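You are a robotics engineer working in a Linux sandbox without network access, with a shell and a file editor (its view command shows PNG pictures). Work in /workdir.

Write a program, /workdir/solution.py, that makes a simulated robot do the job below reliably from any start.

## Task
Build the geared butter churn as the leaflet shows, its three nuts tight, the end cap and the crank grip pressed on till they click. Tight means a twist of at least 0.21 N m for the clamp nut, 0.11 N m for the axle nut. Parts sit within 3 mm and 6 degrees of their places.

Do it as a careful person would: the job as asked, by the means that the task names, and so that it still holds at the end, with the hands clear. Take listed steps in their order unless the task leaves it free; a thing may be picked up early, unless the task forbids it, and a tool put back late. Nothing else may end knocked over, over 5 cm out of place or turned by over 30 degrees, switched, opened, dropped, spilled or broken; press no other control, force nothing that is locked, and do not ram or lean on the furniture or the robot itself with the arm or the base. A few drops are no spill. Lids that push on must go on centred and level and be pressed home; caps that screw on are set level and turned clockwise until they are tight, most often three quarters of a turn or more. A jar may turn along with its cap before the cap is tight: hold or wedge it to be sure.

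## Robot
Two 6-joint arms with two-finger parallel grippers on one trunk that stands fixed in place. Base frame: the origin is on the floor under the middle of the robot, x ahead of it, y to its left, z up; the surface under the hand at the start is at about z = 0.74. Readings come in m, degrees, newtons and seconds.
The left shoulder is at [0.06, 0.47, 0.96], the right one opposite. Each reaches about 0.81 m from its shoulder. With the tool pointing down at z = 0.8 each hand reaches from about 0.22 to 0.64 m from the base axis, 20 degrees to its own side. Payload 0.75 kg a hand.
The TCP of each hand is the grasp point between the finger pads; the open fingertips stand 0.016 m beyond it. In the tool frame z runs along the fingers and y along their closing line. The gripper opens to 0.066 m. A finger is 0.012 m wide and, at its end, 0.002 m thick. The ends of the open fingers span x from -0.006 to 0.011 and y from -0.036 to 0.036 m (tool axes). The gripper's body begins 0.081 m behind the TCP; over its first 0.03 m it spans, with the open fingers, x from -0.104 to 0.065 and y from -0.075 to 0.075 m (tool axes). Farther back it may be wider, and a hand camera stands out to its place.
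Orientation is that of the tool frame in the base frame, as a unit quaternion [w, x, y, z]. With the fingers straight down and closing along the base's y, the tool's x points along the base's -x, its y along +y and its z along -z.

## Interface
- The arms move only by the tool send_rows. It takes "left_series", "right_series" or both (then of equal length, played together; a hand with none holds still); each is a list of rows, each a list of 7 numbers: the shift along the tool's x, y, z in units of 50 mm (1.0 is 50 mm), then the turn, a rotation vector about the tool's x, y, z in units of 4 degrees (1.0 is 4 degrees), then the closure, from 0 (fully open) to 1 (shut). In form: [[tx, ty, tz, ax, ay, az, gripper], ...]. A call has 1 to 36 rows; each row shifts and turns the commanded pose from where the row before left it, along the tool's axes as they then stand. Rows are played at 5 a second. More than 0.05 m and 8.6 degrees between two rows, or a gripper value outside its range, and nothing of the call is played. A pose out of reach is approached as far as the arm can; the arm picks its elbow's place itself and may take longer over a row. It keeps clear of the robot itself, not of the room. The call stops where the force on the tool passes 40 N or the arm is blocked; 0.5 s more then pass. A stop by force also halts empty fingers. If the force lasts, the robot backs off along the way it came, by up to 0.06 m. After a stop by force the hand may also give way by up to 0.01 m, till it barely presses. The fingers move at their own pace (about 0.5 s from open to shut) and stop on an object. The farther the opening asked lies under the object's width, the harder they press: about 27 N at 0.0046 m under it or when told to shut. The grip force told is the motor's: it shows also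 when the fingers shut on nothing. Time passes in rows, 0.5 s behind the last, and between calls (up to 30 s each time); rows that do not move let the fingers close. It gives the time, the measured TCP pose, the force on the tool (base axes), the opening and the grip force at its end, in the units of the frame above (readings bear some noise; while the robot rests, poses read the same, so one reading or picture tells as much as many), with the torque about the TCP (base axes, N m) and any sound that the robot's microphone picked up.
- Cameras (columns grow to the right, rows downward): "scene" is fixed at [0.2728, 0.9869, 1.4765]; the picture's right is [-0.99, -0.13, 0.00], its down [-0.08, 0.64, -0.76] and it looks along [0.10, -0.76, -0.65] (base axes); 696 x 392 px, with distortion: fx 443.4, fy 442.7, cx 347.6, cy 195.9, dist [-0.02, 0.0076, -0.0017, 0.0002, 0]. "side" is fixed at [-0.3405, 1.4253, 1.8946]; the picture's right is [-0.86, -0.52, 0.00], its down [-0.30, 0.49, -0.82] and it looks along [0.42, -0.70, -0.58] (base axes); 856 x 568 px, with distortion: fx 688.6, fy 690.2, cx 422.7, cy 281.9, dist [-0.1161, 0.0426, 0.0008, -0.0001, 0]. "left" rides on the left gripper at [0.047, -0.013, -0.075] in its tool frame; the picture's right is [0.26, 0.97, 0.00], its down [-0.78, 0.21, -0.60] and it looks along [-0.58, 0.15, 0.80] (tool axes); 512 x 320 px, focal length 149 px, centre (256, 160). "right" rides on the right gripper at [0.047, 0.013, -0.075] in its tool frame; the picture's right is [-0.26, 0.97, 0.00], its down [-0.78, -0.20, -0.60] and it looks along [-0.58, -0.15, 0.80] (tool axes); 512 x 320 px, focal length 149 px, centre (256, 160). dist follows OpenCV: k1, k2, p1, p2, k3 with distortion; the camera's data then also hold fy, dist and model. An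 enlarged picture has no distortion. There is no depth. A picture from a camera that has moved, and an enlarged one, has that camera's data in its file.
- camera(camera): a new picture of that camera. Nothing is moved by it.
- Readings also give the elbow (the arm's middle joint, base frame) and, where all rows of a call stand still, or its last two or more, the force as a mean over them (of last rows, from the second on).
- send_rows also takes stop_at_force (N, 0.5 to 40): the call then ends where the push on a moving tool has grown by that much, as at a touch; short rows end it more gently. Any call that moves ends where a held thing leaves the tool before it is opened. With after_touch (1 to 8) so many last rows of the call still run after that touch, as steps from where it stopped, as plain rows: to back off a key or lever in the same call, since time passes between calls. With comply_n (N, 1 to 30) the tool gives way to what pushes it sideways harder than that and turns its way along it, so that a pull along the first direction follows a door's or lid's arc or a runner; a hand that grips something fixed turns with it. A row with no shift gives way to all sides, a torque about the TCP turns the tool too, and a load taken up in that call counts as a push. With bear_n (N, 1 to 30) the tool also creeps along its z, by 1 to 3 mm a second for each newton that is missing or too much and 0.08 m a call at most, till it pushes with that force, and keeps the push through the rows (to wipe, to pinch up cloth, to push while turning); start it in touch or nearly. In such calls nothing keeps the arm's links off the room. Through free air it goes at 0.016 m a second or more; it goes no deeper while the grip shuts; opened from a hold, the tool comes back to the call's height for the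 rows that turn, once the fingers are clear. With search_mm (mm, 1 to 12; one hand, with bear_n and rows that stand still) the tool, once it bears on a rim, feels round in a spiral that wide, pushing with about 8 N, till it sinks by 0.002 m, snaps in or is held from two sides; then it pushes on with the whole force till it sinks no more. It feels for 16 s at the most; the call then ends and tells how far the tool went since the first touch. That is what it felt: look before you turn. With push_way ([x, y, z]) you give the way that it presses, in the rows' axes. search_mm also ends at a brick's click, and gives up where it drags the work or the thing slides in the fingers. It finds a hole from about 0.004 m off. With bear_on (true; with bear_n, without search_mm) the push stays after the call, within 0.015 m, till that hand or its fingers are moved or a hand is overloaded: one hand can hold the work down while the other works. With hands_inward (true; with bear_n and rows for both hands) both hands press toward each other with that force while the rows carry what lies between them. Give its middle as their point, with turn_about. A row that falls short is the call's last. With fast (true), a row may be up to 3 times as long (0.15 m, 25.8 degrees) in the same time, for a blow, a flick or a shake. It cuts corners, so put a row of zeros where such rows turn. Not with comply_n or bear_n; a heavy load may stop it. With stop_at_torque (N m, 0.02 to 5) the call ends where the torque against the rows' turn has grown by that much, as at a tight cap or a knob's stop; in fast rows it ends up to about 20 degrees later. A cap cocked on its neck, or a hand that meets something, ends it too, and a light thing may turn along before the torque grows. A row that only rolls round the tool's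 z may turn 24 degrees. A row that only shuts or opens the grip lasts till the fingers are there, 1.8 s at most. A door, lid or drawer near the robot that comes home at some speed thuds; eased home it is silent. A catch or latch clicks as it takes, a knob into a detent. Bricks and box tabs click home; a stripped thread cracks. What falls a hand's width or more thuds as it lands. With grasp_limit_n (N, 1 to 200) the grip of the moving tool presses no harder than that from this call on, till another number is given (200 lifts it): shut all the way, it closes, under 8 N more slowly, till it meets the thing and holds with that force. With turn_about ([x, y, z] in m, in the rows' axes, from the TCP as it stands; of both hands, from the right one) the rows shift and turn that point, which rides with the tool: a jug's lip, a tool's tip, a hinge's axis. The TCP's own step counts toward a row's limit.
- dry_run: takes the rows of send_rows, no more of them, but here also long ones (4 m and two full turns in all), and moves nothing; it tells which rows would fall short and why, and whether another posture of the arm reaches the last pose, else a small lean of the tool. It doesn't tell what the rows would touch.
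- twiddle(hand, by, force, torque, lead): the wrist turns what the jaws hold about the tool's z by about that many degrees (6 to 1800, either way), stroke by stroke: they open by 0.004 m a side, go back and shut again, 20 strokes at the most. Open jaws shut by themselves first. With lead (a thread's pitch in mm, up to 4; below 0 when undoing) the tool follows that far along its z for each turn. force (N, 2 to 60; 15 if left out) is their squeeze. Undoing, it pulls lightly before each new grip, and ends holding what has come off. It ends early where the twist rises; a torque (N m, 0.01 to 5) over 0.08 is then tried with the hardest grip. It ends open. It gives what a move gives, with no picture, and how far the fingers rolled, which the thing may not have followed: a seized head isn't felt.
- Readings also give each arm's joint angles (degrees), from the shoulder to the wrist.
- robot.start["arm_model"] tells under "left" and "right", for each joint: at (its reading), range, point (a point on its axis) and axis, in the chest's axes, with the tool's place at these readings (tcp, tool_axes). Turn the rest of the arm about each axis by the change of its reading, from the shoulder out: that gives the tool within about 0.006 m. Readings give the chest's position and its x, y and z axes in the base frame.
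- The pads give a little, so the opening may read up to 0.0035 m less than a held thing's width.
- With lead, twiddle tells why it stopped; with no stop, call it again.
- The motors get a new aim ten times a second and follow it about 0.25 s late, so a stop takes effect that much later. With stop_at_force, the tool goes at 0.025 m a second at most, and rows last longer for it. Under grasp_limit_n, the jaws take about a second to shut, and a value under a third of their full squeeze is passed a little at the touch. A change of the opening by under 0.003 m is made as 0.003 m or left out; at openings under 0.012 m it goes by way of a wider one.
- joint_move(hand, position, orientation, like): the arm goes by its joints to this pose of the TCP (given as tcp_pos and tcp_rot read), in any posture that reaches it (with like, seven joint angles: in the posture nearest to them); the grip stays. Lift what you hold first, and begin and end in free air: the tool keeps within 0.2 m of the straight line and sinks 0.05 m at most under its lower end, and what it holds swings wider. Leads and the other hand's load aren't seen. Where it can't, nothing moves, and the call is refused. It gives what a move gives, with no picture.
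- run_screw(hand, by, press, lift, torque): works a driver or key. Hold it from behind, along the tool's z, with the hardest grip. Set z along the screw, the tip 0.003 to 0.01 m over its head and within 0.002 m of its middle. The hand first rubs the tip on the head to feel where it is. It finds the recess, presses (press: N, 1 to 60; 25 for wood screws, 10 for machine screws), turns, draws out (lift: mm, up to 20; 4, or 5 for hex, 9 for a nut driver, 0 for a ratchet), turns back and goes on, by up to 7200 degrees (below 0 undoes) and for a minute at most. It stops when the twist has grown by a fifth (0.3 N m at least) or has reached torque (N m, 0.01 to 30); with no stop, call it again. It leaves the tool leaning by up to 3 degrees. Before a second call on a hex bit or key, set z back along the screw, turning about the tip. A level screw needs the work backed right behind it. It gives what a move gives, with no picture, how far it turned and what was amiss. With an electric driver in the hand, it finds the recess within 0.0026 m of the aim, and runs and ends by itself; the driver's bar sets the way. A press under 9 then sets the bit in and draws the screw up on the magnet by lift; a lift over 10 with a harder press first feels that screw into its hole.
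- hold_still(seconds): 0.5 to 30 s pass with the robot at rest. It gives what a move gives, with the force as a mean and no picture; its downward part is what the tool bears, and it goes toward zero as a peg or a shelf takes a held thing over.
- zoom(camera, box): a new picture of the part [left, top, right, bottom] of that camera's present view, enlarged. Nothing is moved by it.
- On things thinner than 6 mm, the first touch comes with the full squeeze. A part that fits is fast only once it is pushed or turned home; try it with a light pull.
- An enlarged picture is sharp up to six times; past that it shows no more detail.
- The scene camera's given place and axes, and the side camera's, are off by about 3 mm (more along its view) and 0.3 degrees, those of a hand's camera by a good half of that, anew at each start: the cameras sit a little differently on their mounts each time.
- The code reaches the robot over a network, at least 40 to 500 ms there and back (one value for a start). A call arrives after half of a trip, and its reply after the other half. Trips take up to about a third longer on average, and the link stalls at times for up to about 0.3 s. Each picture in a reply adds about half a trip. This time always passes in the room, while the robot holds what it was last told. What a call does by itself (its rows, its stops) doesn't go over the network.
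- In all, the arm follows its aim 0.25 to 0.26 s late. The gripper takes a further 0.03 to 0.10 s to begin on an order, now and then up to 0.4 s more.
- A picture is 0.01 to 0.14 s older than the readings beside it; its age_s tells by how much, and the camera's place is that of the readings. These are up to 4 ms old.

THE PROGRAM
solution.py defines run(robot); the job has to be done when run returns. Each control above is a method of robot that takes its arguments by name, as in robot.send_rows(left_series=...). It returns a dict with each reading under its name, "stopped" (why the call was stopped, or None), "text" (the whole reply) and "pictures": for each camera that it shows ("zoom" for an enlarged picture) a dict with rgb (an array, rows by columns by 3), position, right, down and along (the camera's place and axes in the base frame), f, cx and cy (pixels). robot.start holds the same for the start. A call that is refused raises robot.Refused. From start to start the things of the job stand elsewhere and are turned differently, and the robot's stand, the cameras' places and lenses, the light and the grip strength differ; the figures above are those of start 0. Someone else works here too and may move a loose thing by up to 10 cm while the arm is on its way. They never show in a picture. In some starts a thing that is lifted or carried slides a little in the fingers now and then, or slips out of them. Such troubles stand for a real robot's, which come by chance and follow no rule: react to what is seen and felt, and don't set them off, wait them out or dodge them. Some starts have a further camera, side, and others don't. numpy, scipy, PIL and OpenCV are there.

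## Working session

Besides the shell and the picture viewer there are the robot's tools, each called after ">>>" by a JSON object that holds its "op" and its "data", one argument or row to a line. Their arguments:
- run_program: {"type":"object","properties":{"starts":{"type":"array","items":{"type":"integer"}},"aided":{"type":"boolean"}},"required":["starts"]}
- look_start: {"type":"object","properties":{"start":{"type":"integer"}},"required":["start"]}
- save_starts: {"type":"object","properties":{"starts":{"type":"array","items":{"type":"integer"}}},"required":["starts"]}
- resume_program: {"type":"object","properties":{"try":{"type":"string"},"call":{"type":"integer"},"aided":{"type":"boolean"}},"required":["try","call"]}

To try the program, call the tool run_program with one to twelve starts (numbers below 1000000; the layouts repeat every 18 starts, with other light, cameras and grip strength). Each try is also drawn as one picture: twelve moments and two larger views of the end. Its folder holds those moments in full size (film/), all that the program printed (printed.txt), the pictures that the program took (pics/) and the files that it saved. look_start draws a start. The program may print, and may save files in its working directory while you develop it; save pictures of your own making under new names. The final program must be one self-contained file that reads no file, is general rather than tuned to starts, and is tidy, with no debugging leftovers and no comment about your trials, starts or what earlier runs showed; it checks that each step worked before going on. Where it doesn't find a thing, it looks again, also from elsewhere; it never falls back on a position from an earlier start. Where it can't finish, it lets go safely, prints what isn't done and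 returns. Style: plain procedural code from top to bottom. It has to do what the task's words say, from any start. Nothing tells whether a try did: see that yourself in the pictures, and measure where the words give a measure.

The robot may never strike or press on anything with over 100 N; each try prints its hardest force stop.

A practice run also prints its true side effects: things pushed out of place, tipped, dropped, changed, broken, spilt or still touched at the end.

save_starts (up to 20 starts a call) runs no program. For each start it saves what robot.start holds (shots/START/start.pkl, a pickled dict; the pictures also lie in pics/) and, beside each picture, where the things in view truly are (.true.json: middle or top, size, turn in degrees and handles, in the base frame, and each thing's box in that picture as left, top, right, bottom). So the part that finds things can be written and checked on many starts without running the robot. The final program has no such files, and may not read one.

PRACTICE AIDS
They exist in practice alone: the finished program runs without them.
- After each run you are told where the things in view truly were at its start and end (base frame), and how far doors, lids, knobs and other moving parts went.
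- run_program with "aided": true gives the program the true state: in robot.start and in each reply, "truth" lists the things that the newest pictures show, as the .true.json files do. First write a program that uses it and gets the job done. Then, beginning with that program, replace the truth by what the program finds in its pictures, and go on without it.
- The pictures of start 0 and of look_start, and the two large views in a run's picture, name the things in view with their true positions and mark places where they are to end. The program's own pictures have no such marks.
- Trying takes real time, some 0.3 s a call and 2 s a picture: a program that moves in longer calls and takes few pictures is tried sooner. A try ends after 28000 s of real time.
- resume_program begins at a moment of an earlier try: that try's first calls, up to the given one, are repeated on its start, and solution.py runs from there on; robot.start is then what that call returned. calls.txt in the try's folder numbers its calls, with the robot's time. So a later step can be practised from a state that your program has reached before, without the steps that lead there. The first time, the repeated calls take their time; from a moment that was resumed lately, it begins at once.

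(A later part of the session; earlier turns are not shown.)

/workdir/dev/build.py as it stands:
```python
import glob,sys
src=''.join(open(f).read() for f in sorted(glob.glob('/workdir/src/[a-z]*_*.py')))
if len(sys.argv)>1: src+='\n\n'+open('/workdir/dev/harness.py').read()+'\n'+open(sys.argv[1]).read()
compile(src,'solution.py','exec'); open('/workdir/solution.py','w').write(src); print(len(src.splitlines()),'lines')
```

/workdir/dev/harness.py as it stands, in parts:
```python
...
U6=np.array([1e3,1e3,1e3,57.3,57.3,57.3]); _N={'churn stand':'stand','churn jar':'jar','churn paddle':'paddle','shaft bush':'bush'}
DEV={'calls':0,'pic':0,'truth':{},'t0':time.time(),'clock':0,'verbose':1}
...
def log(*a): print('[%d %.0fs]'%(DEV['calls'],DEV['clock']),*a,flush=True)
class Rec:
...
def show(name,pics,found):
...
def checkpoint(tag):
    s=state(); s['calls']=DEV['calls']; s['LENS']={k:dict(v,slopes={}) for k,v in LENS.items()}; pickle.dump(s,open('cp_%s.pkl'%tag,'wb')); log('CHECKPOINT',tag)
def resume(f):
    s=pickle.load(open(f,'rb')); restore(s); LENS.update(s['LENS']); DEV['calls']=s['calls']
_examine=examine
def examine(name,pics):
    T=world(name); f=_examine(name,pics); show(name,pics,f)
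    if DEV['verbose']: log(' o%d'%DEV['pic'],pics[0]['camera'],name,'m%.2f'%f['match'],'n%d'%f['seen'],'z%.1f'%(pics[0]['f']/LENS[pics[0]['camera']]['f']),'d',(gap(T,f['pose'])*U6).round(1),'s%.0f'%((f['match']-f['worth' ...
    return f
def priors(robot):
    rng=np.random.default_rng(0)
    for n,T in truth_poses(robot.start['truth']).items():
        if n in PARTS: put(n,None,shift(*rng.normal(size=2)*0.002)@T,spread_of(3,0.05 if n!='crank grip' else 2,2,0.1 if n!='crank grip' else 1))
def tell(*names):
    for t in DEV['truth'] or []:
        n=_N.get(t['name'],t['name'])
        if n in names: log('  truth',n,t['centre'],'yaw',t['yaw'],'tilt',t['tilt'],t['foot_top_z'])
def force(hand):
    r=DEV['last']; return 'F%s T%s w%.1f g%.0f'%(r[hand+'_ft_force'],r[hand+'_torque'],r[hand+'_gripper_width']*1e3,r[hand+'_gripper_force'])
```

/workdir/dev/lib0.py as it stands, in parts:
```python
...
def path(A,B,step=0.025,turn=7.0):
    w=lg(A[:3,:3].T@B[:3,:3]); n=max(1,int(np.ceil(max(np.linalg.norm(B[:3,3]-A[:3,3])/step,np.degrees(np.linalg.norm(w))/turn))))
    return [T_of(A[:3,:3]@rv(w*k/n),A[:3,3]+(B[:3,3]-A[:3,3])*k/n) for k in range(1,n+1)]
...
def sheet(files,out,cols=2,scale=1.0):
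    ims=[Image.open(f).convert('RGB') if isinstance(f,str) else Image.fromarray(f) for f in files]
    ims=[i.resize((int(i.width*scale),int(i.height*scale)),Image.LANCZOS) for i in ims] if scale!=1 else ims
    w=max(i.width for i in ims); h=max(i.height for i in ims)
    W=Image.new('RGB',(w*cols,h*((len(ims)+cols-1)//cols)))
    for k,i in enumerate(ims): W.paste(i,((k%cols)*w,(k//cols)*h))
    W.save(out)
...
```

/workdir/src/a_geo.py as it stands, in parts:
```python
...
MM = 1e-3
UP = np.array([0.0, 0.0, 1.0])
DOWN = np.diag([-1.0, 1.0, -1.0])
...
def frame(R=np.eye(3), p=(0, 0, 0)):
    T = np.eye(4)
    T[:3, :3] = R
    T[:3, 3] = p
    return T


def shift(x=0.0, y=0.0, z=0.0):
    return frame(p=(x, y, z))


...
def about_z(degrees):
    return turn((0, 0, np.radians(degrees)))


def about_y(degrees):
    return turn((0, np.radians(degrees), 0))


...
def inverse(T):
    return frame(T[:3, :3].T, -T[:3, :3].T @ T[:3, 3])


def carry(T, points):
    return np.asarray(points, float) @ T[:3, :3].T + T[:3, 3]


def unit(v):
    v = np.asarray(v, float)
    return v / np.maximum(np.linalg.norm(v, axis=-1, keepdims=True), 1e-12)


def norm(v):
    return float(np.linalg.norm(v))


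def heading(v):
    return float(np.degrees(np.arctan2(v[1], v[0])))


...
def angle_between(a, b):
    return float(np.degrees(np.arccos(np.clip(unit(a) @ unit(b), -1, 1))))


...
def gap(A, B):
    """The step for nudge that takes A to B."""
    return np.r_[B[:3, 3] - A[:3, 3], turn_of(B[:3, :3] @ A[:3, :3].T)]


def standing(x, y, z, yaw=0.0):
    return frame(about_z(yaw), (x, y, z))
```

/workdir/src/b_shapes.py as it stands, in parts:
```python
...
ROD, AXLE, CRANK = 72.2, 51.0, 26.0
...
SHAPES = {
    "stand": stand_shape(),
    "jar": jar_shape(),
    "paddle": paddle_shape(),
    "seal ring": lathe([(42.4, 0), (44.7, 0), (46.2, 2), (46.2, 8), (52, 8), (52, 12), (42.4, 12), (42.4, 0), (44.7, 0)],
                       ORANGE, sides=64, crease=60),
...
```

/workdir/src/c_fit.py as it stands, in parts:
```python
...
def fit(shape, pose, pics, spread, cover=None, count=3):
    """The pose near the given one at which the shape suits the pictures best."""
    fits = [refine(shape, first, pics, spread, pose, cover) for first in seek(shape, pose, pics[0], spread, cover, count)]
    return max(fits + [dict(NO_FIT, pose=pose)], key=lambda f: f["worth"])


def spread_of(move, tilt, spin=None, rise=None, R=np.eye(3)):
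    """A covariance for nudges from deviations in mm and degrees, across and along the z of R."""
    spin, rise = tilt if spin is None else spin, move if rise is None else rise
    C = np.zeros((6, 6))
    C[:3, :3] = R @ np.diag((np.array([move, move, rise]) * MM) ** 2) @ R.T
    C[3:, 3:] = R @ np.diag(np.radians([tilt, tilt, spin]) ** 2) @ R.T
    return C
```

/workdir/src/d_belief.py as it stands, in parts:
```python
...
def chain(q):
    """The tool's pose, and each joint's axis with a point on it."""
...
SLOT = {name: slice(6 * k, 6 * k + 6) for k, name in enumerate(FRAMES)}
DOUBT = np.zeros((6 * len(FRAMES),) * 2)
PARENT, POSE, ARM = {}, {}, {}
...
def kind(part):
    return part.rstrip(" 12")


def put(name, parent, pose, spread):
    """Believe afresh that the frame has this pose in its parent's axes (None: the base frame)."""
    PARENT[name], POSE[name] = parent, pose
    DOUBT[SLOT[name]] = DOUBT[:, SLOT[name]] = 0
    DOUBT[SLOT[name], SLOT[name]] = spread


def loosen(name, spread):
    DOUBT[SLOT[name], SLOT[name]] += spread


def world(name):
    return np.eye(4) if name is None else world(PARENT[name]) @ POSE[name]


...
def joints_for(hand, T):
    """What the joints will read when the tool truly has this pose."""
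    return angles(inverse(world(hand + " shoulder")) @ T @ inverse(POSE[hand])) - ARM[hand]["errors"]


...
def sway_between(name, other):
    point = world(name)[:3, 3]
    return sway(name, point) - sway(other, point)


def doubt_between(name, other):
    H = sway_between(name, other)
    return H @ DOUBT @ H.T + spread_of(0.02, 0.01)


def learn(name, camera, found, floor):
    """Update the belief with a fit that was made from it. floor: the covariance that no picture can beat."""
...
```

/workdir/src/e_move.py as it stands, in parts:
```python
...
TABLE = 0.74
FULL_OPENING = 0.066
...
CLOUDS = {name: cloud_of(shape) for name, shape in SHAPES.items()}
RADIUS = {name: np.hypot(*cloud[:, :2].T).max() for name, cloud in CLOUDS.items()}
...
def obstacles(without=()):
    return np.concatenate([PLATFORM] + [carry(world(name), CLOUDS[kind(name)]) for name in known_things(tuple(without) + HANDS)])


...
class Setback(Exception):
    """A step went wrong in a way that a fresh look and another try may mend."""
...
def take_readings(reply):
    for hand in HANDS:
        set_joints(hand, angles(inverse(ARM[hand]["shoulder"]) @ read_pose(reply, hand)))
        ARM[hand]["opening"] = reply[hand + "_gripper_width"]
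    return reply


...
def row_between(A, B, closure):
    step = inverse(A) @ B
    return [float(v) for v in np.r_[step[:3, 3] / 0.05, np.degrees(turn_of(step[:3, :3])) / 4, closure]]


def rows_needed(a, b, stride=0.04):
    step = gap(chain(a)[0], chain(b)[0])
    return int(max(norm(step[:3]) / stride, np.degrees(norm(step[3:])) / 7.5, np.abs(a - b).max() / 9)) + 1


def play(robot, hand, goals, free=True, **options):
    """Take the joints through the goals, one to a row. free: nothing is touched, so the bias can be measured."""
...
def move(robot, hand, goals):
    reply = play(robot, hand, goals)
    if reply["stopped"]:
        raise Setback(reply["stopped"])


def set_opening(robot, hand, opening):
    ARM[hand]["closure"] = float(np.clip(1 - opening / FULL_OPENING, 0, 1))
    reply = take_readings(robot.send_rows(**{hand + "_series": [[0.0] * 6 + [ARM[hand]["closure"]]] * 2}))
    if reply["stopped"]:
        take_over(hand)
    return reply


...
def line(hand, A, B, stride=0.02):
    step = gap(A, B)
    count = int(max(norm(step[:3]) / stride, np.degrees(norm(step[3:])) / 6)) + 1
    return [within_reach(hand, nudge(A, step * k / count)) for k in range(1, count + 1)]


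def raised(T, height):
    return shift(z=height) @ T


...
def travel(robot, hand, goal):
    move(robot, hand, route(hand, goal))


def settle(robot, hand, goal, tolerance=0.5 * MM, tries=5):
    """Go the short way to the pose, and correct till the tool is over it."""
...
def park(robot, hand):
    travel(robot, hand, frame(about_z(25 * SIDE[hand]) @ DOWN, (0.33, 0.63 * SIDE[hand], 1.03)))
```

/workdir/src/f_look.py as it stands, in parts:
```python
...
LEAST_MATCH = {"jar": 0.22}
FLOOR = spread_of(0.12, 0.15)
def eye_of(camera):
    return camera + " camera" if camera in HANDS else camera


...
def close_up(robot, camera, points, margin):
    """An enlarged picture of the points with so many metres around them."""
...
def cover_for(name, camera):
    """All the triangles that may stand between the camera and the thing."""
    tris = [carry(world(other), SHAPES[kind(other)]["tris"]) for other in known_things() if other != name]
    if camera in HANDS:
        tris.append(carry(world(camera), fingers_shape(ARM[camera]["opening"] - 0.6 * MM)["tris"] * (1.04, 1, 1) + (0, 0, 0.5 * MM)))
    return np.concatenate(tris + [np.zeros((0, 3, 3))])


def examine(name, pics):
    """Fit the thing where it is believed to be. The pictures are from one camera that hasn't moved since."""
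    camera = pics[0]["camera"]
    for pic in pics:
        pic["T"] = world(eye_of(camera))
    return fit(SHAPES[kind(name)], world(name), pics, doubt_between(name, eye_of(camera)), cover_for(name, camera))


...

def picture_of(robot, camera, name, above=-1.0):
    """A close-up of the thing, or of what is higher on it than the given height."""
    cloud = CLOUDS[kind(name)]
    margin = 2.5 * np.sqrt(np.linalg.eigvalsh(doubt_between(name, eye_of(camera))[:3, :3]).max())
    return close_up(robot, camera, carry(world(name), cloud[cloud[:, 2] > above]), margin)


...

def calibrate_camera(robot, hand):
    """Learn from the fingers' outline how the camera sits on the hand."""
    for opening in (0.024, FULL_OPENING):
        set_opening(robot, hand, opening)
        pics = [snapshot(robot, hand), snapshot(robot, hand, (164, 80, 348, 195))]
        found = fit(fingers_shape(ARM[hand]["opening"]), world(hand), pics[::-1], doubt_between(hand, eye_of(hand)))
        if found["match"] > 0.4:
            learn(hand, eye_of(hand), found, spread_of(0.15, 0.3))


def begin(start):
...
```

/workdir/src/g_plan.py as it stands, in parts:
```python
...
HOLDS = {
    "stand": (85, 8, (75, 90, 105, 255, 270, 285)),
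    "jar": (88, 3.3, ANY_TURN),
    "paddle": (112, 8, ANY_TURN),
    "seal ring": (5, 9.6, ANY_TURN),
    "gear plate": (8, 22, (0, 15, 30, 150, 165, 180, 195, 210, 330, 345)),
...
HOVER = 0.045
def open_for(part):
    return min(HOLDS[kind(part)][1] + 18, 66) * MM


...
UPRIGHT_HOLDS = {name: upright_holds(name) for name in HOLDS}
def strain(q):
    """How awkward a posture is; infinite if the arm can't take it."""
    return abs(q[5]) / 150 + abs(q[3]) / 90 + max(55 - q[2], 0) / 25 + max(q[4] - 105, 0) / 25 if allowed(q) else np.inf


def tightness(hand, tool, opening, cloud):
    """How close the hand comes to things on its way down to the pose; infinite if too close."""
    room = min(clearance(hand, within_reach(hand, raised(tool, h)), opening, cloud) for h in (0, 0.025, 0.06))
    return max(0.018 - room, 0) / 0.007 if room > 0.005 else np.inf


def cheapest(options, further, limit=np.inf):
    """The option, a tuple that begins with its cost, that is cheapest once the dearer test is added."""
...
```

```bash
cd /workdir
python3 - <<'E'
s=open('src/f_look.py').read()
old=s[s.index("def examine(name, pics):"):s.index("def picture_of")]
new='''def examine(name, pics, extra=0.0):
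    """Fit the thing where it is believed to be. The pictures are from one camera that hasn't moved since."""
    camera = pics[0]["camera"]
    for pic in pics:
        pic["T"] = world(eye_of(camera))
    return fit(SHAPES[kind(name)], world(name), pics, doubt_between(name, eye_of(camera)) + extra, cover_for(name, camera))


def convincing(name, found):
    return found["match"] > LEAST_MATCH.get(name, 0.42) and found["seen"] > 60


def observe(name, pics, jump=None):
    """Learn the thing's place from the pictures. jump: the covariance of a shift that it may have had unseen."""
    found = examine(name, pics)
    if jump is not None:
        axes = np.kron(np.eye(2), world(PARENT[name])[:3, :3])
        farther = examine(name, pics, axes @ jump @ axes.T)
        if convincing(name, farther) and farther["match"] > found["worth"] + 0.06:
            loosen(name, jump)
            found = farther
    if convincing(name, found):
        learn(name, eye_of(pics[0]["camera"]), found, FLOOR)
    return convincing(name, found)


'''
s=s.replace(old,new)
old=s[s.index("def picture_of"):s.index("def calibrate_camera")]
new='''def picture_of(robot, camera, name, jump=None):
    spread = doubt_between(name, eye_of(camera)) + (0 if jump is None else jump)
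    return close_up(robot, camera, carry(world(name), CLOUDS[kind(name)]), 2.2 * np.sqrt(np.linalg.eigvalsh(spread[:3, :3]).max()))


def look(robot, camera, name, jump=None):
    return observe(name, [picture_of(robot, camera, name, jump)], jump)


'''
s=s.replace(old,new)
open('src/f_look.py','w').write(s)
s=open('dev/harness.py').read()
s=s.replace("def examine(name,pics):\n    T=world(name); f=_examine(name,pics); show(name,pics,f)","def examine(name,pics,extra=0.0):\n    T=world(name); f=_examine(name,pics,extra)\n    if np.ndim(extra):\n        if DEV['verbose'] and f['match']>DEV['worth']+0.04: log('    wide m%.2f'%f['match'],(gap(T,f['pose'])*U6).round(1))\n        return f\n    DEV['worth']=f['worth']; show(name,pics,f)")
open('dev/harness.py','w').write(s)
E
cat > src/h_handle.py <<'E'


# ---------------------------------------------------------------- taking and setting down

ON_TABLE = spread_of(1.5, 0.05, 3, 0.1)
GRIPPED = np.diag(np.r_[np.array([0.7, 1.0, 0.7]) * MM, np.radians([1.5, 1.5, 3])] ** 2)
SLID = np.diag(np.r_[np.array([3, 1, 4]) * MM, np.radians([4, 7, 4])] ** 2)


def hand_over(name, parent, spread):
    """The thing stays where it is, but rides with another parent from now on."""
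    H = np.kron(np.eye(2), world(parent)[:3, :3].T) @ sway_between(name, parent)
    pose, rows = inverse(world(parent)) @ world(name), H @ DOUBT
    put(name, parent, pose, 0)
    DOUBT[SLOT[name]] = rows
    DOUBT[:, SLOT[name]] = rows.T
    DOUBT[SLOT[name], SLOT[name]] = rows @ H.T + spread


def see_held(robot, hand, part):
    if not look(robot, hand, part, SLID) and not look(robot, hand, part, 4 * SLID):
        raise Setback(f"the {part} isn't in the fingers as it should be")


def lift(robot, hand, height):
    move(robot, hand, line(hand, world(hand), raised(world(hand), height), 0.01))


def take(robot, hand, part, hold):
    """Pick the part up with the tool at this pose in its axes."""
    set_opening(robot, hand, FULL_OPENING if RADIUS[kind(part)] < 0.04 else 0.045)
    travel(robot, hand, raised(world(part) @ hold, HOVER))
    if not look(robot, hand, part, spread_of(6, 0.05, 5, 0.1)):
        raise Setback(f"the {part} isn't where it was")
    settle(robot, hand, raised(world(part) @ hold, 0.024), 1.5 * MM, 2)
    look(robot, hand, part)
    set_opening(robot, hand, open_for(part))
    settle(robot, hand, raised(world(part) @ hold, 0.006), 0.7 * MM, 3)
    settle(robot, hand, world(part) @ hold, 0.7 * MM, 2)
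    set_opening(robot, hand, 0)
    hand_over(part, hand, GRIPPED)
    lift(robot, hand, 0.02)
    see_held(robot, hand, part)


def tool_for(part, pose):
    return pose @ inverse(POSE[part])


def release(robot, hand, part, height=0.03):
    set_opening(robot, hand, ARM[hand]["opening"] + 0.012)
    play(robot, hand, line(hand, world(hand), raised(world(hand), height), 0.008))


def set_down(robot, hand, part, place):
    """Stand the held part on the table at this pose."""
    travel(robot, hand, tool_for(part, raised(place, 0.02)))
    see_held(robot, hand, part)
    settle(robot, hand, tool_for(part, raised(place, 0.008)), 3 * MM, 2)
    for depth in np.arange(0.002, 0.03, 0.003):
        goal = tool_for(part, raised(place, -depth))
        play(robot, hand, line(hand, world(hand), goal, 0.004)[-1:], False)
        if world(hand)[2, 3] - goal[2, 3] > 0.003:
            break
    there = world(part)
    release(robot, hand, part)
    put(part, None, standing(*there[:2, 3], TABLE, heading(there[:3, 0])), ON_TABLE + spread_of(3, 0, 0, 0))
    look(robot, hand, part, spread_of(6, 0.05, 8, 0.1))


# ---------------------------------------------------------------- fitting parts together

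# For each part: what it goes on, its place there and how far above that place it begins to enter (mm).
SEATS = {
    "jar": ("stand", (0, 0, 10), 12),
    "paddle": ("jar", (0, 0, 5), 40),
    "seal ring": ("jar", (0, 0, 102), 8),
    "gear plate": ("stand", (0, 0, 124), 23),
    "clamp nut 1": ("stand", (ROD, 0, 130), 17),
    "clamp nut 2": ("stand", (-ROD, 0, 130), 17),
    "bush": ("gear plate", (0, 0, 0), 42),
    "small gear": ("paddle", (0, 0, 125), 27),
    "end cap": ("paddle", (0, 0, 144), 7),
    "large gear": ("gear plate", (0, AXLE, 16), 47),
    "axle nut": ("gear plate", (0, AXLE, 45.5), 17.5),
    "crank grip": ("large gear", (0, CRANK, 8), 18),
}


def seat_of(part, yaw):
    return standing(*np.array(SEATS[part][1]) * MM, yaw)


def plan_mount(part, limit=np.inf):
    """The cheapest (cost, hold, yaw on the seat) for the left hand to take the part and fit it, or None."""
    parent, here, cloud = SEATS[part][0], world(part), obstacles([part])
    yaws = {"gear plate": (0, 180), "small gear": (0, 90, 180, 270)}.get(part, range(0, 360, 20))
    home = (world(parent) @ seat_of(part, 0))[:3, 3]
    above = cloud[(cloud[:, 2] > home[2] + (HOLDS[kind(part)][0] + 3) * MM) & (np.hypot(*(cloud - home)[:, :2].T) > 0.01)]

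    def fitting(hold):
        tools = [(yaw, world(parent) @ seat_of(part, yaw) @ hold) for yaw in yaws]
        return cheapest([(strain(joints_for("left", raised(T, SEATS[part][2] * MM))), yaw, T) for yaw, T in tools],
                        lambda o: tightness("left", o[2], (HOLDS[kind(part)][1] + 10) * MM, above)) or (np.inf,)

    options = [(cost + strain(joints_for("left", here @ hold)), hold) for cost, tilt, hold in UPRIGHT_HOLDS[kind(part)]
               if tilt == 0 or "nut" not in part]
    best = cheapest(options, lambda o: tightness("left", here @ o[1], open_for(part), cloud) + fitting(o[1])[0], limit)
    return best and best + (fitting(best[1])[1],)


def over_seat(part, seat, height):
    """The tool's pose that holds the part so high over its seat."""
    return tool_for(part, world(SEATS[part][0]) @ seat @ shift(z=height))


def off_seat(part, seat):
    return gap(world(SEATS[part][0]) @ seat, world(part))
E
cat > dev/x3.py <<'E'
def approach(robot,part,yaw,top=None,also=()):
    hand='left'; parent,_,entry=SEATS[part]; seat=seat_of(part,yaw); top=entry*MM if top is None else top
    travel(robot,hand,over_seat(part,seat,top+0.025))
    for h in (0.012,0.005,0.003):
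        see_held(robot,hand,part)
        for n in (parent,)+also: look(robot,hand,n)
        c=DEV['calls']; settle(robot,hand,over_seat(part,seat,top+h),0.4*MM,4); log('settled',DEV['calls']-c,off_seat(part,seat)*U6,'sd',np.sqrt(np.diag(doubt_between(part,parent)))*U6)
    return seat
def down(robot,part,seat,hs):
    for h in hs:
        goal=over_seat(part,seat,h*MM); play(robot,'left',[joints_for('left',goal)],False); log('h',h,'off',(off_seat(part,seat)*U6).round(1),force('left'))
def start_up(robot):
    robot=Rec(robot); begin(robot.start); priors(robot); DEV['keep']=1; hand='left'
    park(robot,'right')
    c=world('stand')[:3,3]; S=ARM[hand]['shoulder'][:3,3]; az=heading(c-S); p=S+unit((c-S)*(1,1,0))*min(norm((c-S)[:2])-0.04,0.52); p[2]=1.03
    travel(robot,hand,frame(about_z(az)@about_y(-15)@DOWN,p)); calibrate_camera(robot,hand); log(POSE['left camera'][:3,3]*1e3)
    for n in ('stand','stand','seal ring','gear plate','bush'): look(robot,hand,n)
    return robot
def fetch(robot,part):
    t=time.process_time(); c,G,yaw=plan_mount(part); log('plan',part,round(c,2),'yaw',yaw,'tilt %.0f'%angle_between(G[:3,2],-UP),joints_for('left',world(part)@G),joints_for('left',world(SEATS[part][0])@seat_of(part,yaw)@G),'%.1fs'%(time.process_time()-t))
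    take(robot,'left',part,G); log(force('left'),'in hand',(gap(inverse(G),POSE[part])*U6).round(1)); tell(kind(part)); return yaw
def let(robot,part,seat):
    release(robot,'left',part); put(part,SEATS[part][0],seat,spread_of(1,0.5,5,1)); look(robot,'left',part,spread_of(3,3)); log('seated',gap(seat,POSE[part])*U6); tell(kind(part),SEATS[part][0]); checkpoint(part.replace(' ',''))
def run(robot):
    robot=start_up(robot)
    yaw=fetch(robot,'jar'); seat=approach(robot,'jar',yaw); down(robot,'jar',seat,(12,9,6,3,0,-2,-4)); let(robot,'jar',seat)
    yaw=fetch(robot,'paddle'); seat=approach(robot,'paddle',yaw,0.105,('stand',)); down(robot,'paddle',seat,(90,70,50,44,40,36,32,20,10,4,0,-2,-4)); let(robot,'paddle',seat)
E
python3 dev/build.py dev/x3.py
```

```text
1189 lines
```

>>> {"op": "run_program", "data": {
  "starts": [0],
  "aided": true
}}

```text
start 0: the program ran to its end; ended at 110 s after 108 calls; force stops 0; side effects: none; picture: runs/017_start0/film.png
truly, at the start (base frame, m): churn stand middle [0.454, 0.229, 0.814], turned -85.0 degrees; churn jar middle [0.627, 0.451, 0.795], turned 114.0 degrees; churn paddle middle [0.422, 0.591, 0.816], turned 21.0 degrees; seal ring middle [0.636, 0.203, 0.746], turned -142.0 degrees; gear plate middle [0.538, 0.028, 0.771], turned -90.0 degrees; shaft bush middle [0.575, 0.347, 0.748], turned 125.0 degrees; small gear middle [0.295, 0.221, 0.749], turned -172.0 degrees; large gear middle [0.361, -0.253, 0.754], turned -15.0 degrees; clamp nut middle [0.311, 0.314, 0.748], turned -61.0 degrees; clamp nut middle [0.397, 0.002, 0.748], turned 97.0 degrees; axle nut middle [0.284, 0.071, 0.748], turned 123.0 degrees; end cap middle [0.387, 0.427, 0.747], turned -54.0 degrees; crank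 grip middle [0.432, -0.119, 0.751], turned -132.0 degrees; leaflet middle [0.732, -0.122, 0.873], turned -86.0 degrees
truly, at the end (base frame, m): churn stand middle [0.454, 0.229, 0.814], turned -85.0 degrees; churn jar middle [0.455, 0.229, 0.809], turned 120.0 degrees; churn paddle middle [0.454, 0.229, 0.836], turned -27.0 degrees; seal ring middle [0.636, 0.203, 0.746], turned -142.0 degrees; gear plate middle [0.538, 0.028, 0.771], turned -90.0 degrees; shaft bush middle [0.575, 0.347, 0.748], turned 125.0 degrees; small gear middle [0.295, 0.221, 0.749], turned -172.0 degrees; large gear middle [0.361, -0.253, 0.754], turned -15.0 degrees; clamp nut middle [0.311, 0.314, 0.748], turned -61.0 degrees; clamp nut middle [0.397, 0.002, 0.748], turned 97.0 degrees; axle nut middle [0.284, 0.071, 0.748], turned 123.0 degrees; end cap middle [0.387, 0.427, 0.747], turned -54.0 degrees; crank grip middle [0.432, -0.119, 0.751], turned -132.0 degrees; leaflet middle [0.732, -0.122, 0.873], turned -86.0 degrees
[74 81s]  o20 left jar m0.76 n1246 z3.7 d [-1.3 -0.6  1.5 -0.2 -0.1 -0.1] s3
[75 81s]  o21 left stand m0.61 n2653 z3.3 d [-0.3  0.2 -0.3  0.1  0.  -0.2] s2
[79 86s] settled 4 [  0.38   0.04 116.61  -0.02  -0.13  -0.16] sd [0.55 0.55 0.57 0.23 0.24 0.74]
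[80 86s]  o22 left paddle m0.74 n1210 z2.4 d [-0.  0.  0. -0.  0. -0.] s0
[81 86s]  o23 left jar m0.74 n1327 z3.7 d [-0.5 -0.3 -0.1 -0.1  0.  -0.1] s1
[82 86s]  o24 left stand m0.63 n2695 z3.3 d [-0.1 -0.  -0.2 -0.   0.   0. ] s1
[85 89s] settled 3 [ -0.23  -0.23 109.39   0.08   0.07   0.  ] sd [0.35 0.35 0.38 0.16 0.18 0.59]
[86 89s]  o25 left paddle m0.74 n1215 z2.4 d [ 0. -0. -0. -0.  0. -0.] s0
[87 89s]  o26 left jar m0.74 n1341 z3.6 d [ 0.3  0.3  0.1  0.  -0.1  0.1] s2
[88 89s]  o27 left stand m0.63 n2688 z3.3 d [0.1 0.1 0.  0.1 0.  0.1] s1
[92 94s] settled 4 [  1.82   0.44 107.07   0.06  -0.35  -0.24] sd [0.43 0.43 0.42 0.15 0.16 0.52]
[93 95s] h 90 off [ 0.3 -1.1 92.7 -0.3 -0.2  0. ] F[-1.2, 0.6, 1.1] T[0.01, 0.03, -0.11] w6.7 g27
[94 96s] h 70 off [ 0.3 -0.9 73.7 -0.2 -0.2  0. ] F[0.8, 0.4, 1.7] T[0.06, 0.07, -0.08] w6.7 g27
[95 97s] h 50 off [ 1.3 -1.4 53.1 -0.2 -0.2  0. ] F[0.6, -0.7, 1.6] T[0.01, 0.04, 0.0] w6.7 g27
[96 98s] h 44 off [ 1.9 -1.6 46.5 -0.2 -0.2  0.1] F[0.2, 0.5, 2.1] T[0.05, 0.1, -0.02] w6.7 g27
[97 99s] h 40 off [ 1.6 -1.3 43.  -0.2 -0.2  0.1] F[-0.5, 0.3, 2.4] T[0.05, 0.08, 0.02] w6.7 g27
[98 100s] h 36 off [ 1.3 -1.3 39.5 -0.2 -0.2  0.1] F[0.6, 0.3, 2.3] T[0.09, 0.1, 0.06] w6.7 g27
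[99 101s] h 32 off [ 1.6 -1.4 35.8 -0.2 -0.2  0.1] F[0.1, -0.7, 3.0] T[0.06, 0.07, 0.07] w6.7 g28
[100 102s] h 20 off [ 1.1 -1.  23.4 -0.2 -0.1  0.2] F[0.7, 0.4, 2.4] T[0.08, 0.08, -0.09] w6.7 g27
[101 103s] h 10 off [ 1.5 -0.7 13.  -0.2 -0.3  0.2] F[1.1, -0.1, 2.0] T[0.1, 0.05, -0.04] w6.7 g27
[102 104s] h 4 off [ 1.6 -1.   7.5 -0.2 -0.3  0.2] F[0.7, -0.7, 2.6] T[0.09, 0.05, -0.04] w6.7 g27
[103 105s] h 0 off [ 1.6 -1.   3.5 -0.2 -0.3  0.1] F[0.4, -0.2, 2.7] T[0.1, 0.04, -0.01] w6.7 g27
[104 106s] h -2 off [ 1.7 -0.9  2.4 -0.2 -0.3  0.3] F[0.3, -0.6, 5.0] T[0.1, 0.03, -0.01] w6.7 g27
[105 107s] h -4 off [ 1.8 -0.9  2.3 -0.2 -0.3  0.3] F[2.4, -1.7, 10.5] T[0.16, 0.08, -0.05] w6.7 g27
[108 110s]  o28 left paddle m0.75 n1432 z3.1 d [-0.3  0.   1.4 -0.2 -0.1 -2.1] s2
[108 110s] seated [ 0.09  0.14  0.83 -0.05  0.17 -2.07]
[108 110s]   truth jar [0.455, 0.229, 0.809] yaw 120.0 tilt 0 [0.754, 0.864]
[108 110s]   truth paddle [0.454, 0.229, 0.836] yaw -27.0 tilt 0 [0.76, 0.911]
[108 110s] CHECKPOINT paddle
```

```bash
cd /workdir; head -62 runs/017_start0/printed.txt | cut -c1-200
```

```text
[8 11s] [ 49.07 -14.02 -77.68]
[9 11s]  o1 left stand m0.69 n1881 z1.8 d [-3.6 -9.7  1.9 -1.7  0.3 -0.9] s1
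[10 11s]  o2 left stand m0.69 n2887 z2.7 d [ 0.2 -0.   0.3 -0.1 -0.  -0. ] s1
[11 11s]  o3 left seal ring m0.67 n1582 z6.0 d [-4.6 -7.6 -1.2  0.   0.3 -1.8] s7
[12 11s]  o4 left gear plate m0.62 n824 z5.2 d [ 5.2 -0.5  0.6 -0.2  0.  -0.6] s3
[13 11s]  o5 left bush m0.72 n637 z6.0 d [ 3.2  0.6 -0.1 -0.   0.  -0.2] s1
[13 11s] plan jar 0.25 yaw 200 tilt 0 [-6.18 46.46 58.62 -1.85 74.54 30.5 ] [-36.9   28.62  89.05  -1.83  61.86  -0.74] 0.0s
[16 17s]  o6 left jar m0.58 n2080 z2.1 d [-4.   4.8 -2.6 -0.5 -0.1  0.3] s4
[19 20s]  o7 left jar m0.56 n2508 z2.3 d [ 0.1 -0.5  0.  -0.1 -0.1 -0.2] s2
[28 29s]  o8 left jar m0.52 n2030 z1.8 d [-0.8  0.7  0.3 -0.4 -0.7 -2.1] s2
[28 29s] F[0.0, -1.0, -7.4] T[-0.13, -0.02, 0.07] w2.9 g27 in hand [ 1.2 -0.3 -0.3 -0.2 -0.6  2.4]
[28 29s]   truth jar [0.618, 0.45, 0.797] yaw 117.0 tilt 2 [0.74, 0.853]
[30 35s]  o9 left jar m0.51 n2020 z1.8 d [ 0.1 -0.1 -0.2 -0.2  0.1 -0.1] s3
[31 35s]  o10 left stand m0.56 n2639 z1.8 d [ 1.5 -1.1  2.4 -0.2 -0.   0. ] s5
[35 40s] settled 4 [ 1.42  0.4  23.38  0.09 -0.04 -0.28] sd [0.51 0.52 0.48 0.22 0.21 0.73]
[36 40s]  o11 left jar m0.55 n2043 z1.8 d [-0.  -0.  -0.1 -0.1  0.1  0. ] s2
[37 40s]  o12 left stand m0.61 n2456 z1.6 d [-0.4  0.7 -0.  -0.1  0.1  0. ] s3
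[41 44s] settled 4 [-1.48  1.   16.9   0.12  0.36  0.05] sd [0.37 0.38 0.37 0.18 0.17 0.6 ]
[42 44s]  o13 left jar m0.57 n2044 z1.8 d [-0.  -0.  -0.  -0.1  0.   0. ] s1
[43 44s]  o14 left stand m0.63 n2309 z1.6 d [-0.2 -0.2 -0.1 -0.1  0.1  0.1] s2
[47 48s] settled 4 [ 2.01 -1.19 15.46 -0.13 -0.32  0.  ] sd [0.37 0.37 0.37 0.16 0.15 0.52]
[48 49s] h 12 off [-0.6 -2.  12.4 -0.4  0.1  0.2] F[1.6, -0.8, -1.6] T[-0.05, 0.14, 0.01] w2.9 g27
[49 50s] h 9 off [-0.9 -1.9 10.  -0.4  0.1  0.2] F[0.5, 0.0, -0.4] T[-0.07, 0.14, 0.08] w2.9 g26
[50 51s] h 6 off [-0.2 -1.4  7.  -0.3 -0.   0.3] F[0.1, -0.2, -0.6] T[-0.04, 0.12, 0.03] w2.9 g26
[51 52s] h 3 off [-0.2 -1.6  4.  -0.4  0.1  0.2] F[0.0, 0.5, -1.1] T[-0.02, 0.14, 0.06] w2.9 g27
[52 53s] h 0 off [-0.1 -1.6  1.3 -0.4  0.1  0.2] F[-0.1, 0.2, -0.8] T[0.1, 0.11, 0.06] w2.9 g26
[53 54s] h -2 off [ 0.5 -2.2  0.9 -0.4  0.   0.2] F[-0.3, 0.1, 2.8] T[0.21, 0.25, 0.06] w2.9 g27
[54 55s] h -4 off [ 0.8 -2.2  0.7 -0.5 -0.1  0.2] F[0.5, -1.5, 7.6] T[0.15, 0.24, 0.1] w2.9 g27
[57 58s]  o15 left jar m0.60 n2249 z2.2 d [ 0.3 -0.8  1.1  0.2 -0.  -0.7] s2
[57 58s] seated [ 0.61  0.17  0.83  0.03  0.19 -0.7 ]
[57 58s]   truth stand [0.454, 0.229, 0.814] yaw -85.0 tilt 0 [0.74, 0.887]
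[57 58s]   truth jar [0.454, 0.229, 0.809] yaw 120.0 tilt 0 [0.754, 0.864]
[57 58s] CHECKPOINT jar
[57 58s] plan paddle 0.08 yaw 220 tilt 0 [ 19.52  14.87 108.7   -2.35  56.11  -0.45] [-30.71  26.33  86.41  -2.19  66.68  -3.79] 0.0s
[60 64s]  o16 left paddle m0.67 n1278 z3.1 d [-0.9  0.7 -1.7  0.2 -0.3 -0.8] s4
[62 66s]  o17 left paddle m0.65 n1559 z3.3 d [ 0.3  0.3 -0.2  0.  -0.  -0. ] s1
[71 75s]  o18 left paddle m0.71 n1185 z2.3 d [ 0.6  0.6  0.2  0.1 -0.6 -0. ] s1
[71 75s] F[0.8, 0.3, -5.3] T[-0.02, -0.1, 0.02] w6.7 g26 in hand [-0.6 -0.1 -1.1  0.1 -0.5  0.1]
[71 75s]   truth paddle [0.417, 0.591, 0.83] yaw 21.0 tilt 1 [0.753, 0.906]
[73 81s]  o19 left paddle m0.31 n1205 z2.3 d [ 0.  -0.  -0.3 -0.  -0.3 -0.1] s4
[73 81s]     wide m0.73 [-0.2  0.3 -1.6  0.2  0.1 -2.9]
[74 81s]  o20 left jar m0.76 n1246 z3.7 d [-1.3 -0.6  1.5 -0.2 -0.1 -0.1] s3
[75 81s]  o21 left stand m0.61 n2653 z3.3 d [-0.3  0.2 -0.3  0.1  0.  -0.2] s2
[79 86s] settled 4 [  0.38   0.04 116.61  -0.02  -0.13  -0.16] sd [0.55 0.55 0.57 0.23 0.24 0.74]
[80 86s]  o22 left paddle m0.74 n1210 z2.4 d [-0.  0.  0. -0.  0. -0.] s0
[81 86s]  o23 left jar m0.74 n1327 z3.7 d [-0.5 -0.3 -0.1 -0.1  0.  -0.1] s1
[82 86s]  o24 left stand m0.63 n2695 z3.3 d [-0.1 -0.  -0.2 -0.   0.   0. ] s1
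[85 89s] settled 3 [ -0.23  -0.23 109.39   0.08   0.07   0.  ] sd [0.35 0.35 0.38 0.16 0.18 0.59]
[86 89s]  o25 left paddle m0.74 n1215 z2.4 d [ 0. -0. -0. -0.  0. -0.] s0
[87 89s]  o26 left jar m0.74 n1341 z3.6 d [ 0.3  0.3  0.1  0.  -0.1  0.1] s2
[88 89s]  o27 left stand m0.63 n2688 z3.3 d [0.1 0.1 0.  0.1 0.  0.1] s1
[92 94s] settled 4 [  1.82   0.44 107.07   0.06  -0.35  -0.24] sd [0.43 0.43 0.42 0.15 0.16 0.52]
[93 95s] h 90 off [ 0.3 -1.1 92.7 -0.3 -0.2  0. ] F[-1.2, 0.6, 1.1] T[0.01, 0.03, -0.11] w6.7 g27
[94 96s] h 70 off [ 0.3 -0.9 73.7 -0.2 -0.2  0. ] F[0.8, 0.4, 1.7] T[0.06, 0.07, -0.08] w6.7 g27
[95 97s] h 50 off [ 1.3 -1.4 53.1 -0.2 -0.2  0. ] F[0.6, -0.7, 1.6] T[0.01, 0.04, 0.0] w6.7 g27
[96 98s] h 44 off [ 1.9 -1.6 46.5 -0.2 -0.2  0.1] F[0.2, 0.5, 2.1] T[0.05, 0.1, -0.02] w6.7 g27
[97 99s] h 40 off [ 1.6 -1.3 43.  -0.2 -0.2  0.1] F[-0.5, 0.3, 2.4] T[0.05, 0.08, 0.02] w6.7 g27
[98 100s] h 36 off [ 1.3 -1.3 39.5 -0.2 -0.2  0.1] F[0.6, 0.3, 2.3] T[0.09, 0.1, 0.06] w6.7 g27
[99 101s] h 32 off [ 1.6 -1.4 35.8 -0.2 -0.2  0.1] F[0.1, -0.7, 3.0] T[0.06, 0.07, 0.07] w6.7 g28
[100 102s] h 20 off [ 1.1 -1.  23.4 -0.2 -0.1  0.2] F[0.7, 0.4, 2.4] T[0.08, 0.08, -0.09] w6.7 g27
[101 103s] h 10 off [ 1.5 -0.7 13.  -0.2 -0.3  0.2] F[1.1, -0.1, 2.0] T[0.1, 0.05, -0.04] w6.7 g27
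[102 104s] h 4 off [ 1.6 -1.   7.5 -0.2 -0.3  0.2] F[0.7, -0.7, 2.6] T[0.09, 0.05, -0.04] w6.7 g27
```

```bash
cd /workdir; cat > dev/os.py <<'E'
import sys; sys.path.insert(0,'/workdir/dev')
import os,glob,numpy as np
from PIL import Image
from lib0 import sheet
d=glob.glob('/workdir/runs/%s*'%sys.argv[1])[0]
ims=[np.array(Image.open('%s/o%03d.jpg'%(d,int(k))).resize((512,320))) for k in sys.argv[2:]]
if os.path.exists('/tmp/a.png'): os.remove('/tmp/a.png')
sheet(ims,'/tmp/a.png',3 if len(ims)>4 else 2)
E
mv dev/os.py dev/ov.py; python3 dev/ov.py 017 6 8 10 11 15 19 23 24 28
```

```text
(no output)
```

View /tmp/a.png

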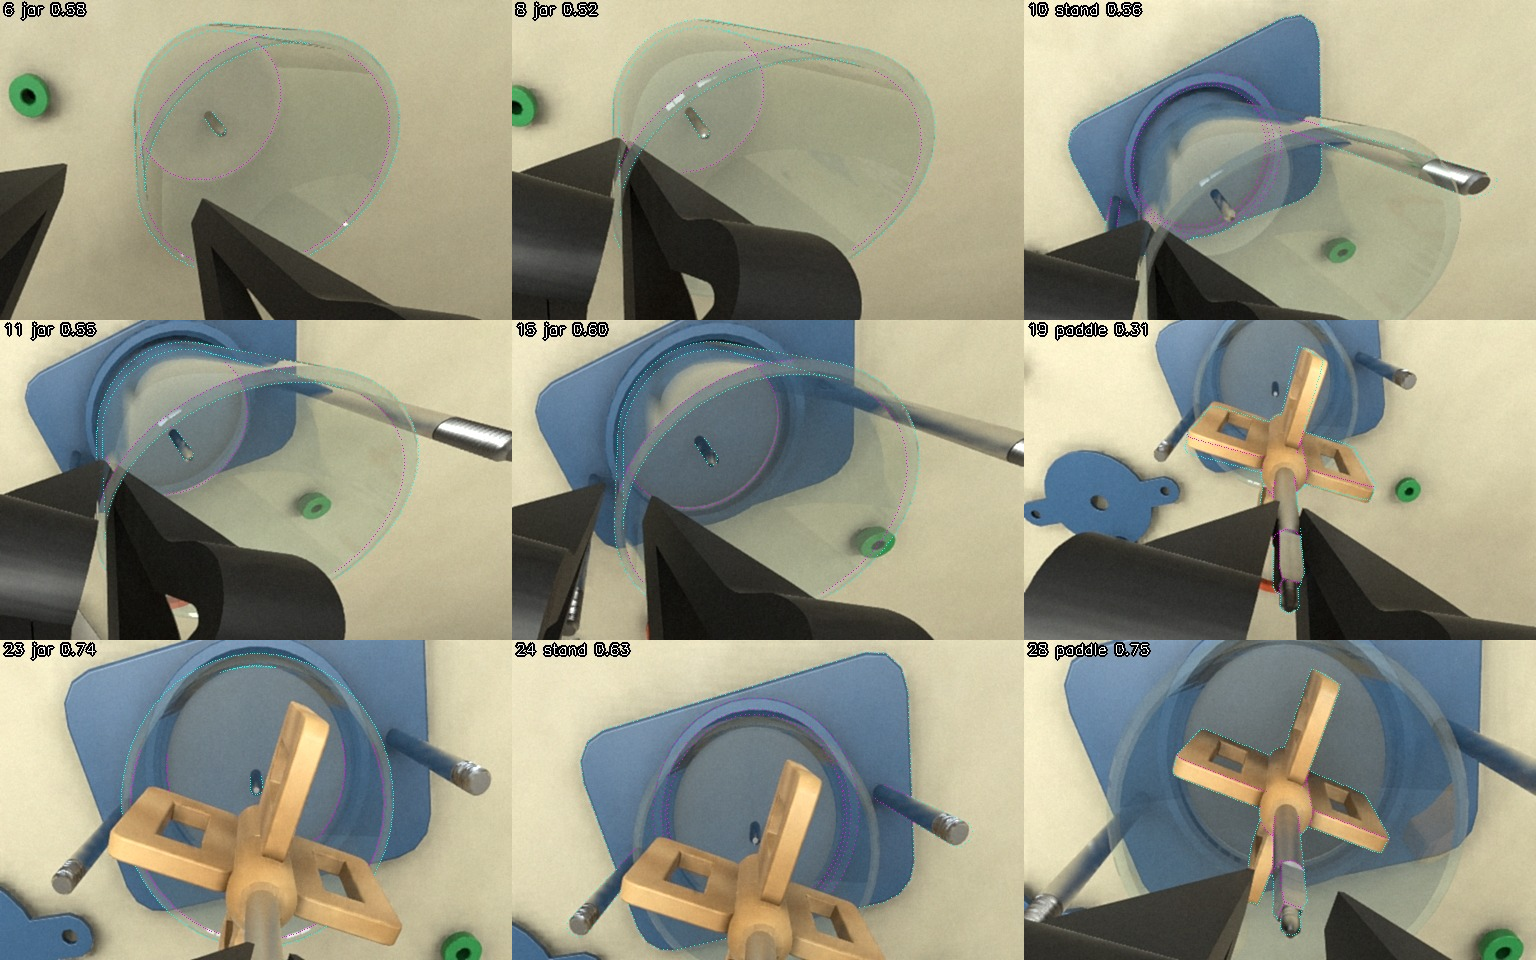

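```bash
cd /workdir; cat > dev/x4.py <<'E'
def raw(robot,hand,aim,rest=1):
    arm=ARM[hand]; poses=[chain(q)[0] for q in np.linspace(arm['aim'],aim,rows_needed(arm['aim'],aim,0.047)+1)]
    rows=[row_between(A,B,arm['closure']) for A,B in zip(poses,poses[1:])]+[[0.0]*6+[arm['closure']]]*rest
    arm['aim']=aim; take_readings(robot.send_rows(left_series=rows)); return arm['joints']
def run(robot):
    robot=Rec(robot); resume('/workdir/runs/017_start0/cp_jar.pkl'); hand='left'; out=[]
    lift(robot,hand,0.07); a0=ARM[hand]['aim'].copy(); log(a0)
    for scale in (np.array([.05,.12,.08,.05,.05,.05]),np.array([.2,.4,.3,.2,.2,.2])):
        for k in list(range(0,9))+list(range(7,-9,-1))+list(range(-7,3))+[1,2,1,2,0,2]:
            a=a0+scale*k*(1,1,-1,1,1,1); q=raw(robot,hand,a); out.append(np.r_[a-a0,q-a0,DEV['last']['left_ft_force']])
    a=ARM[hand]['aim']
    for k in range(4): q=raw(robot,hand,a,2); out.append(np.r_[a-a0,q-a0,DEV['last']['left_ft_force']])
    np.save('steps.npy',out)
E
python3 dev/build.py dev/x4.py
```

```text
1175 lines
```

>>> {"op": "resume_program", "data": {
  "try": "017_start0",
  "call": 57,
  "aided": true
}}

```text
start 0: the program ran to its end; ended at 147 s after 87 calls; force stops 0; side effects: none; picture: runs/018_start0/film.png
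truly, at the start (base frame, m): churn stand middle [0.454, 0.229, 0.814], turned -85.0 degrees; churn jar middle [0.627, 0.451, 0.795], turned 114.0 degrees; churn paddle middle [0.422, 0.591, 0.816], turned 21.0 degrees; seal ring middle [0.636, 0.203, 0.746], turned -142.0 degrees; gear plate middle [0.538, 0.028, 0.771], turned -90.0 degrees; shaft bush middle [0.575, 0.347, 0.748], turned 125.0 degrees; small gear middle [0.295, 0.221, 0.749], turned -172.0 degrees; large gear middle [0.361, -0.253, 0.754], turned -15.0 degrees; clamp nut middle [0.311, 0.314, 0.748], turned -61.0 degrees; clamp nut middle [0.397, 0.002, 0.748], turned 97.0 degrees; axle nut middle [0.284, 0.071, 0.748], turned 123.0 degrees; end cap middle [0.387, 0.427, 0.747], turned -54.0 degrees; crank grip middle [0.432, -0.119, 0.751], turned -132.0 degrees; leaflet middle [0.732, -0.122, 0.873], turned -86.0 degrees
truly, at the end (base frame, m): churn stand middle [0.454, 0.229, 0.814], turned -85.0 degrees; churn jar middle [0.454, 0.229, 0.809], turned 120.0 degrees; churn paddle middle [0.422, 0.591, 0.816], turned 21.0 degrees; seal ring middle [0.636, 0.203, 0.746], turned -142.0 degrees; gear plate middle [0.538, 0.028, 0.771], turned -90.0 degrees; shaft bush middle [0.575, 0.347, 0.748], turned 125.0 degrees; small gear middle [0.295, 0.221, 0.749], turned -172.0 degrees; large gear middle [0.361, -0.253, 0.754], turned -15.0 degrees; clamp nut middle [0.311, 0.314, 0.748], turned -61.0 degrees; clamp nut middle [0.397, 0.002, 0.748], turned 97.0 degrees; axle nut middle [0.284, 0.071, 0.748], turned 123.0 degrees; end cap middle [0.387, 0.427, 0.747], turned -54.0 degrees; crank grip middle [0.432, -0.119, 0.751], turned -132.0 degrees; leaflet middle [0.732, -0.122, 0.873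], turned -86.0 degrees
[58 60s] [-36.08  22.07  77.63  -3.21  78.36  -2.39]
```

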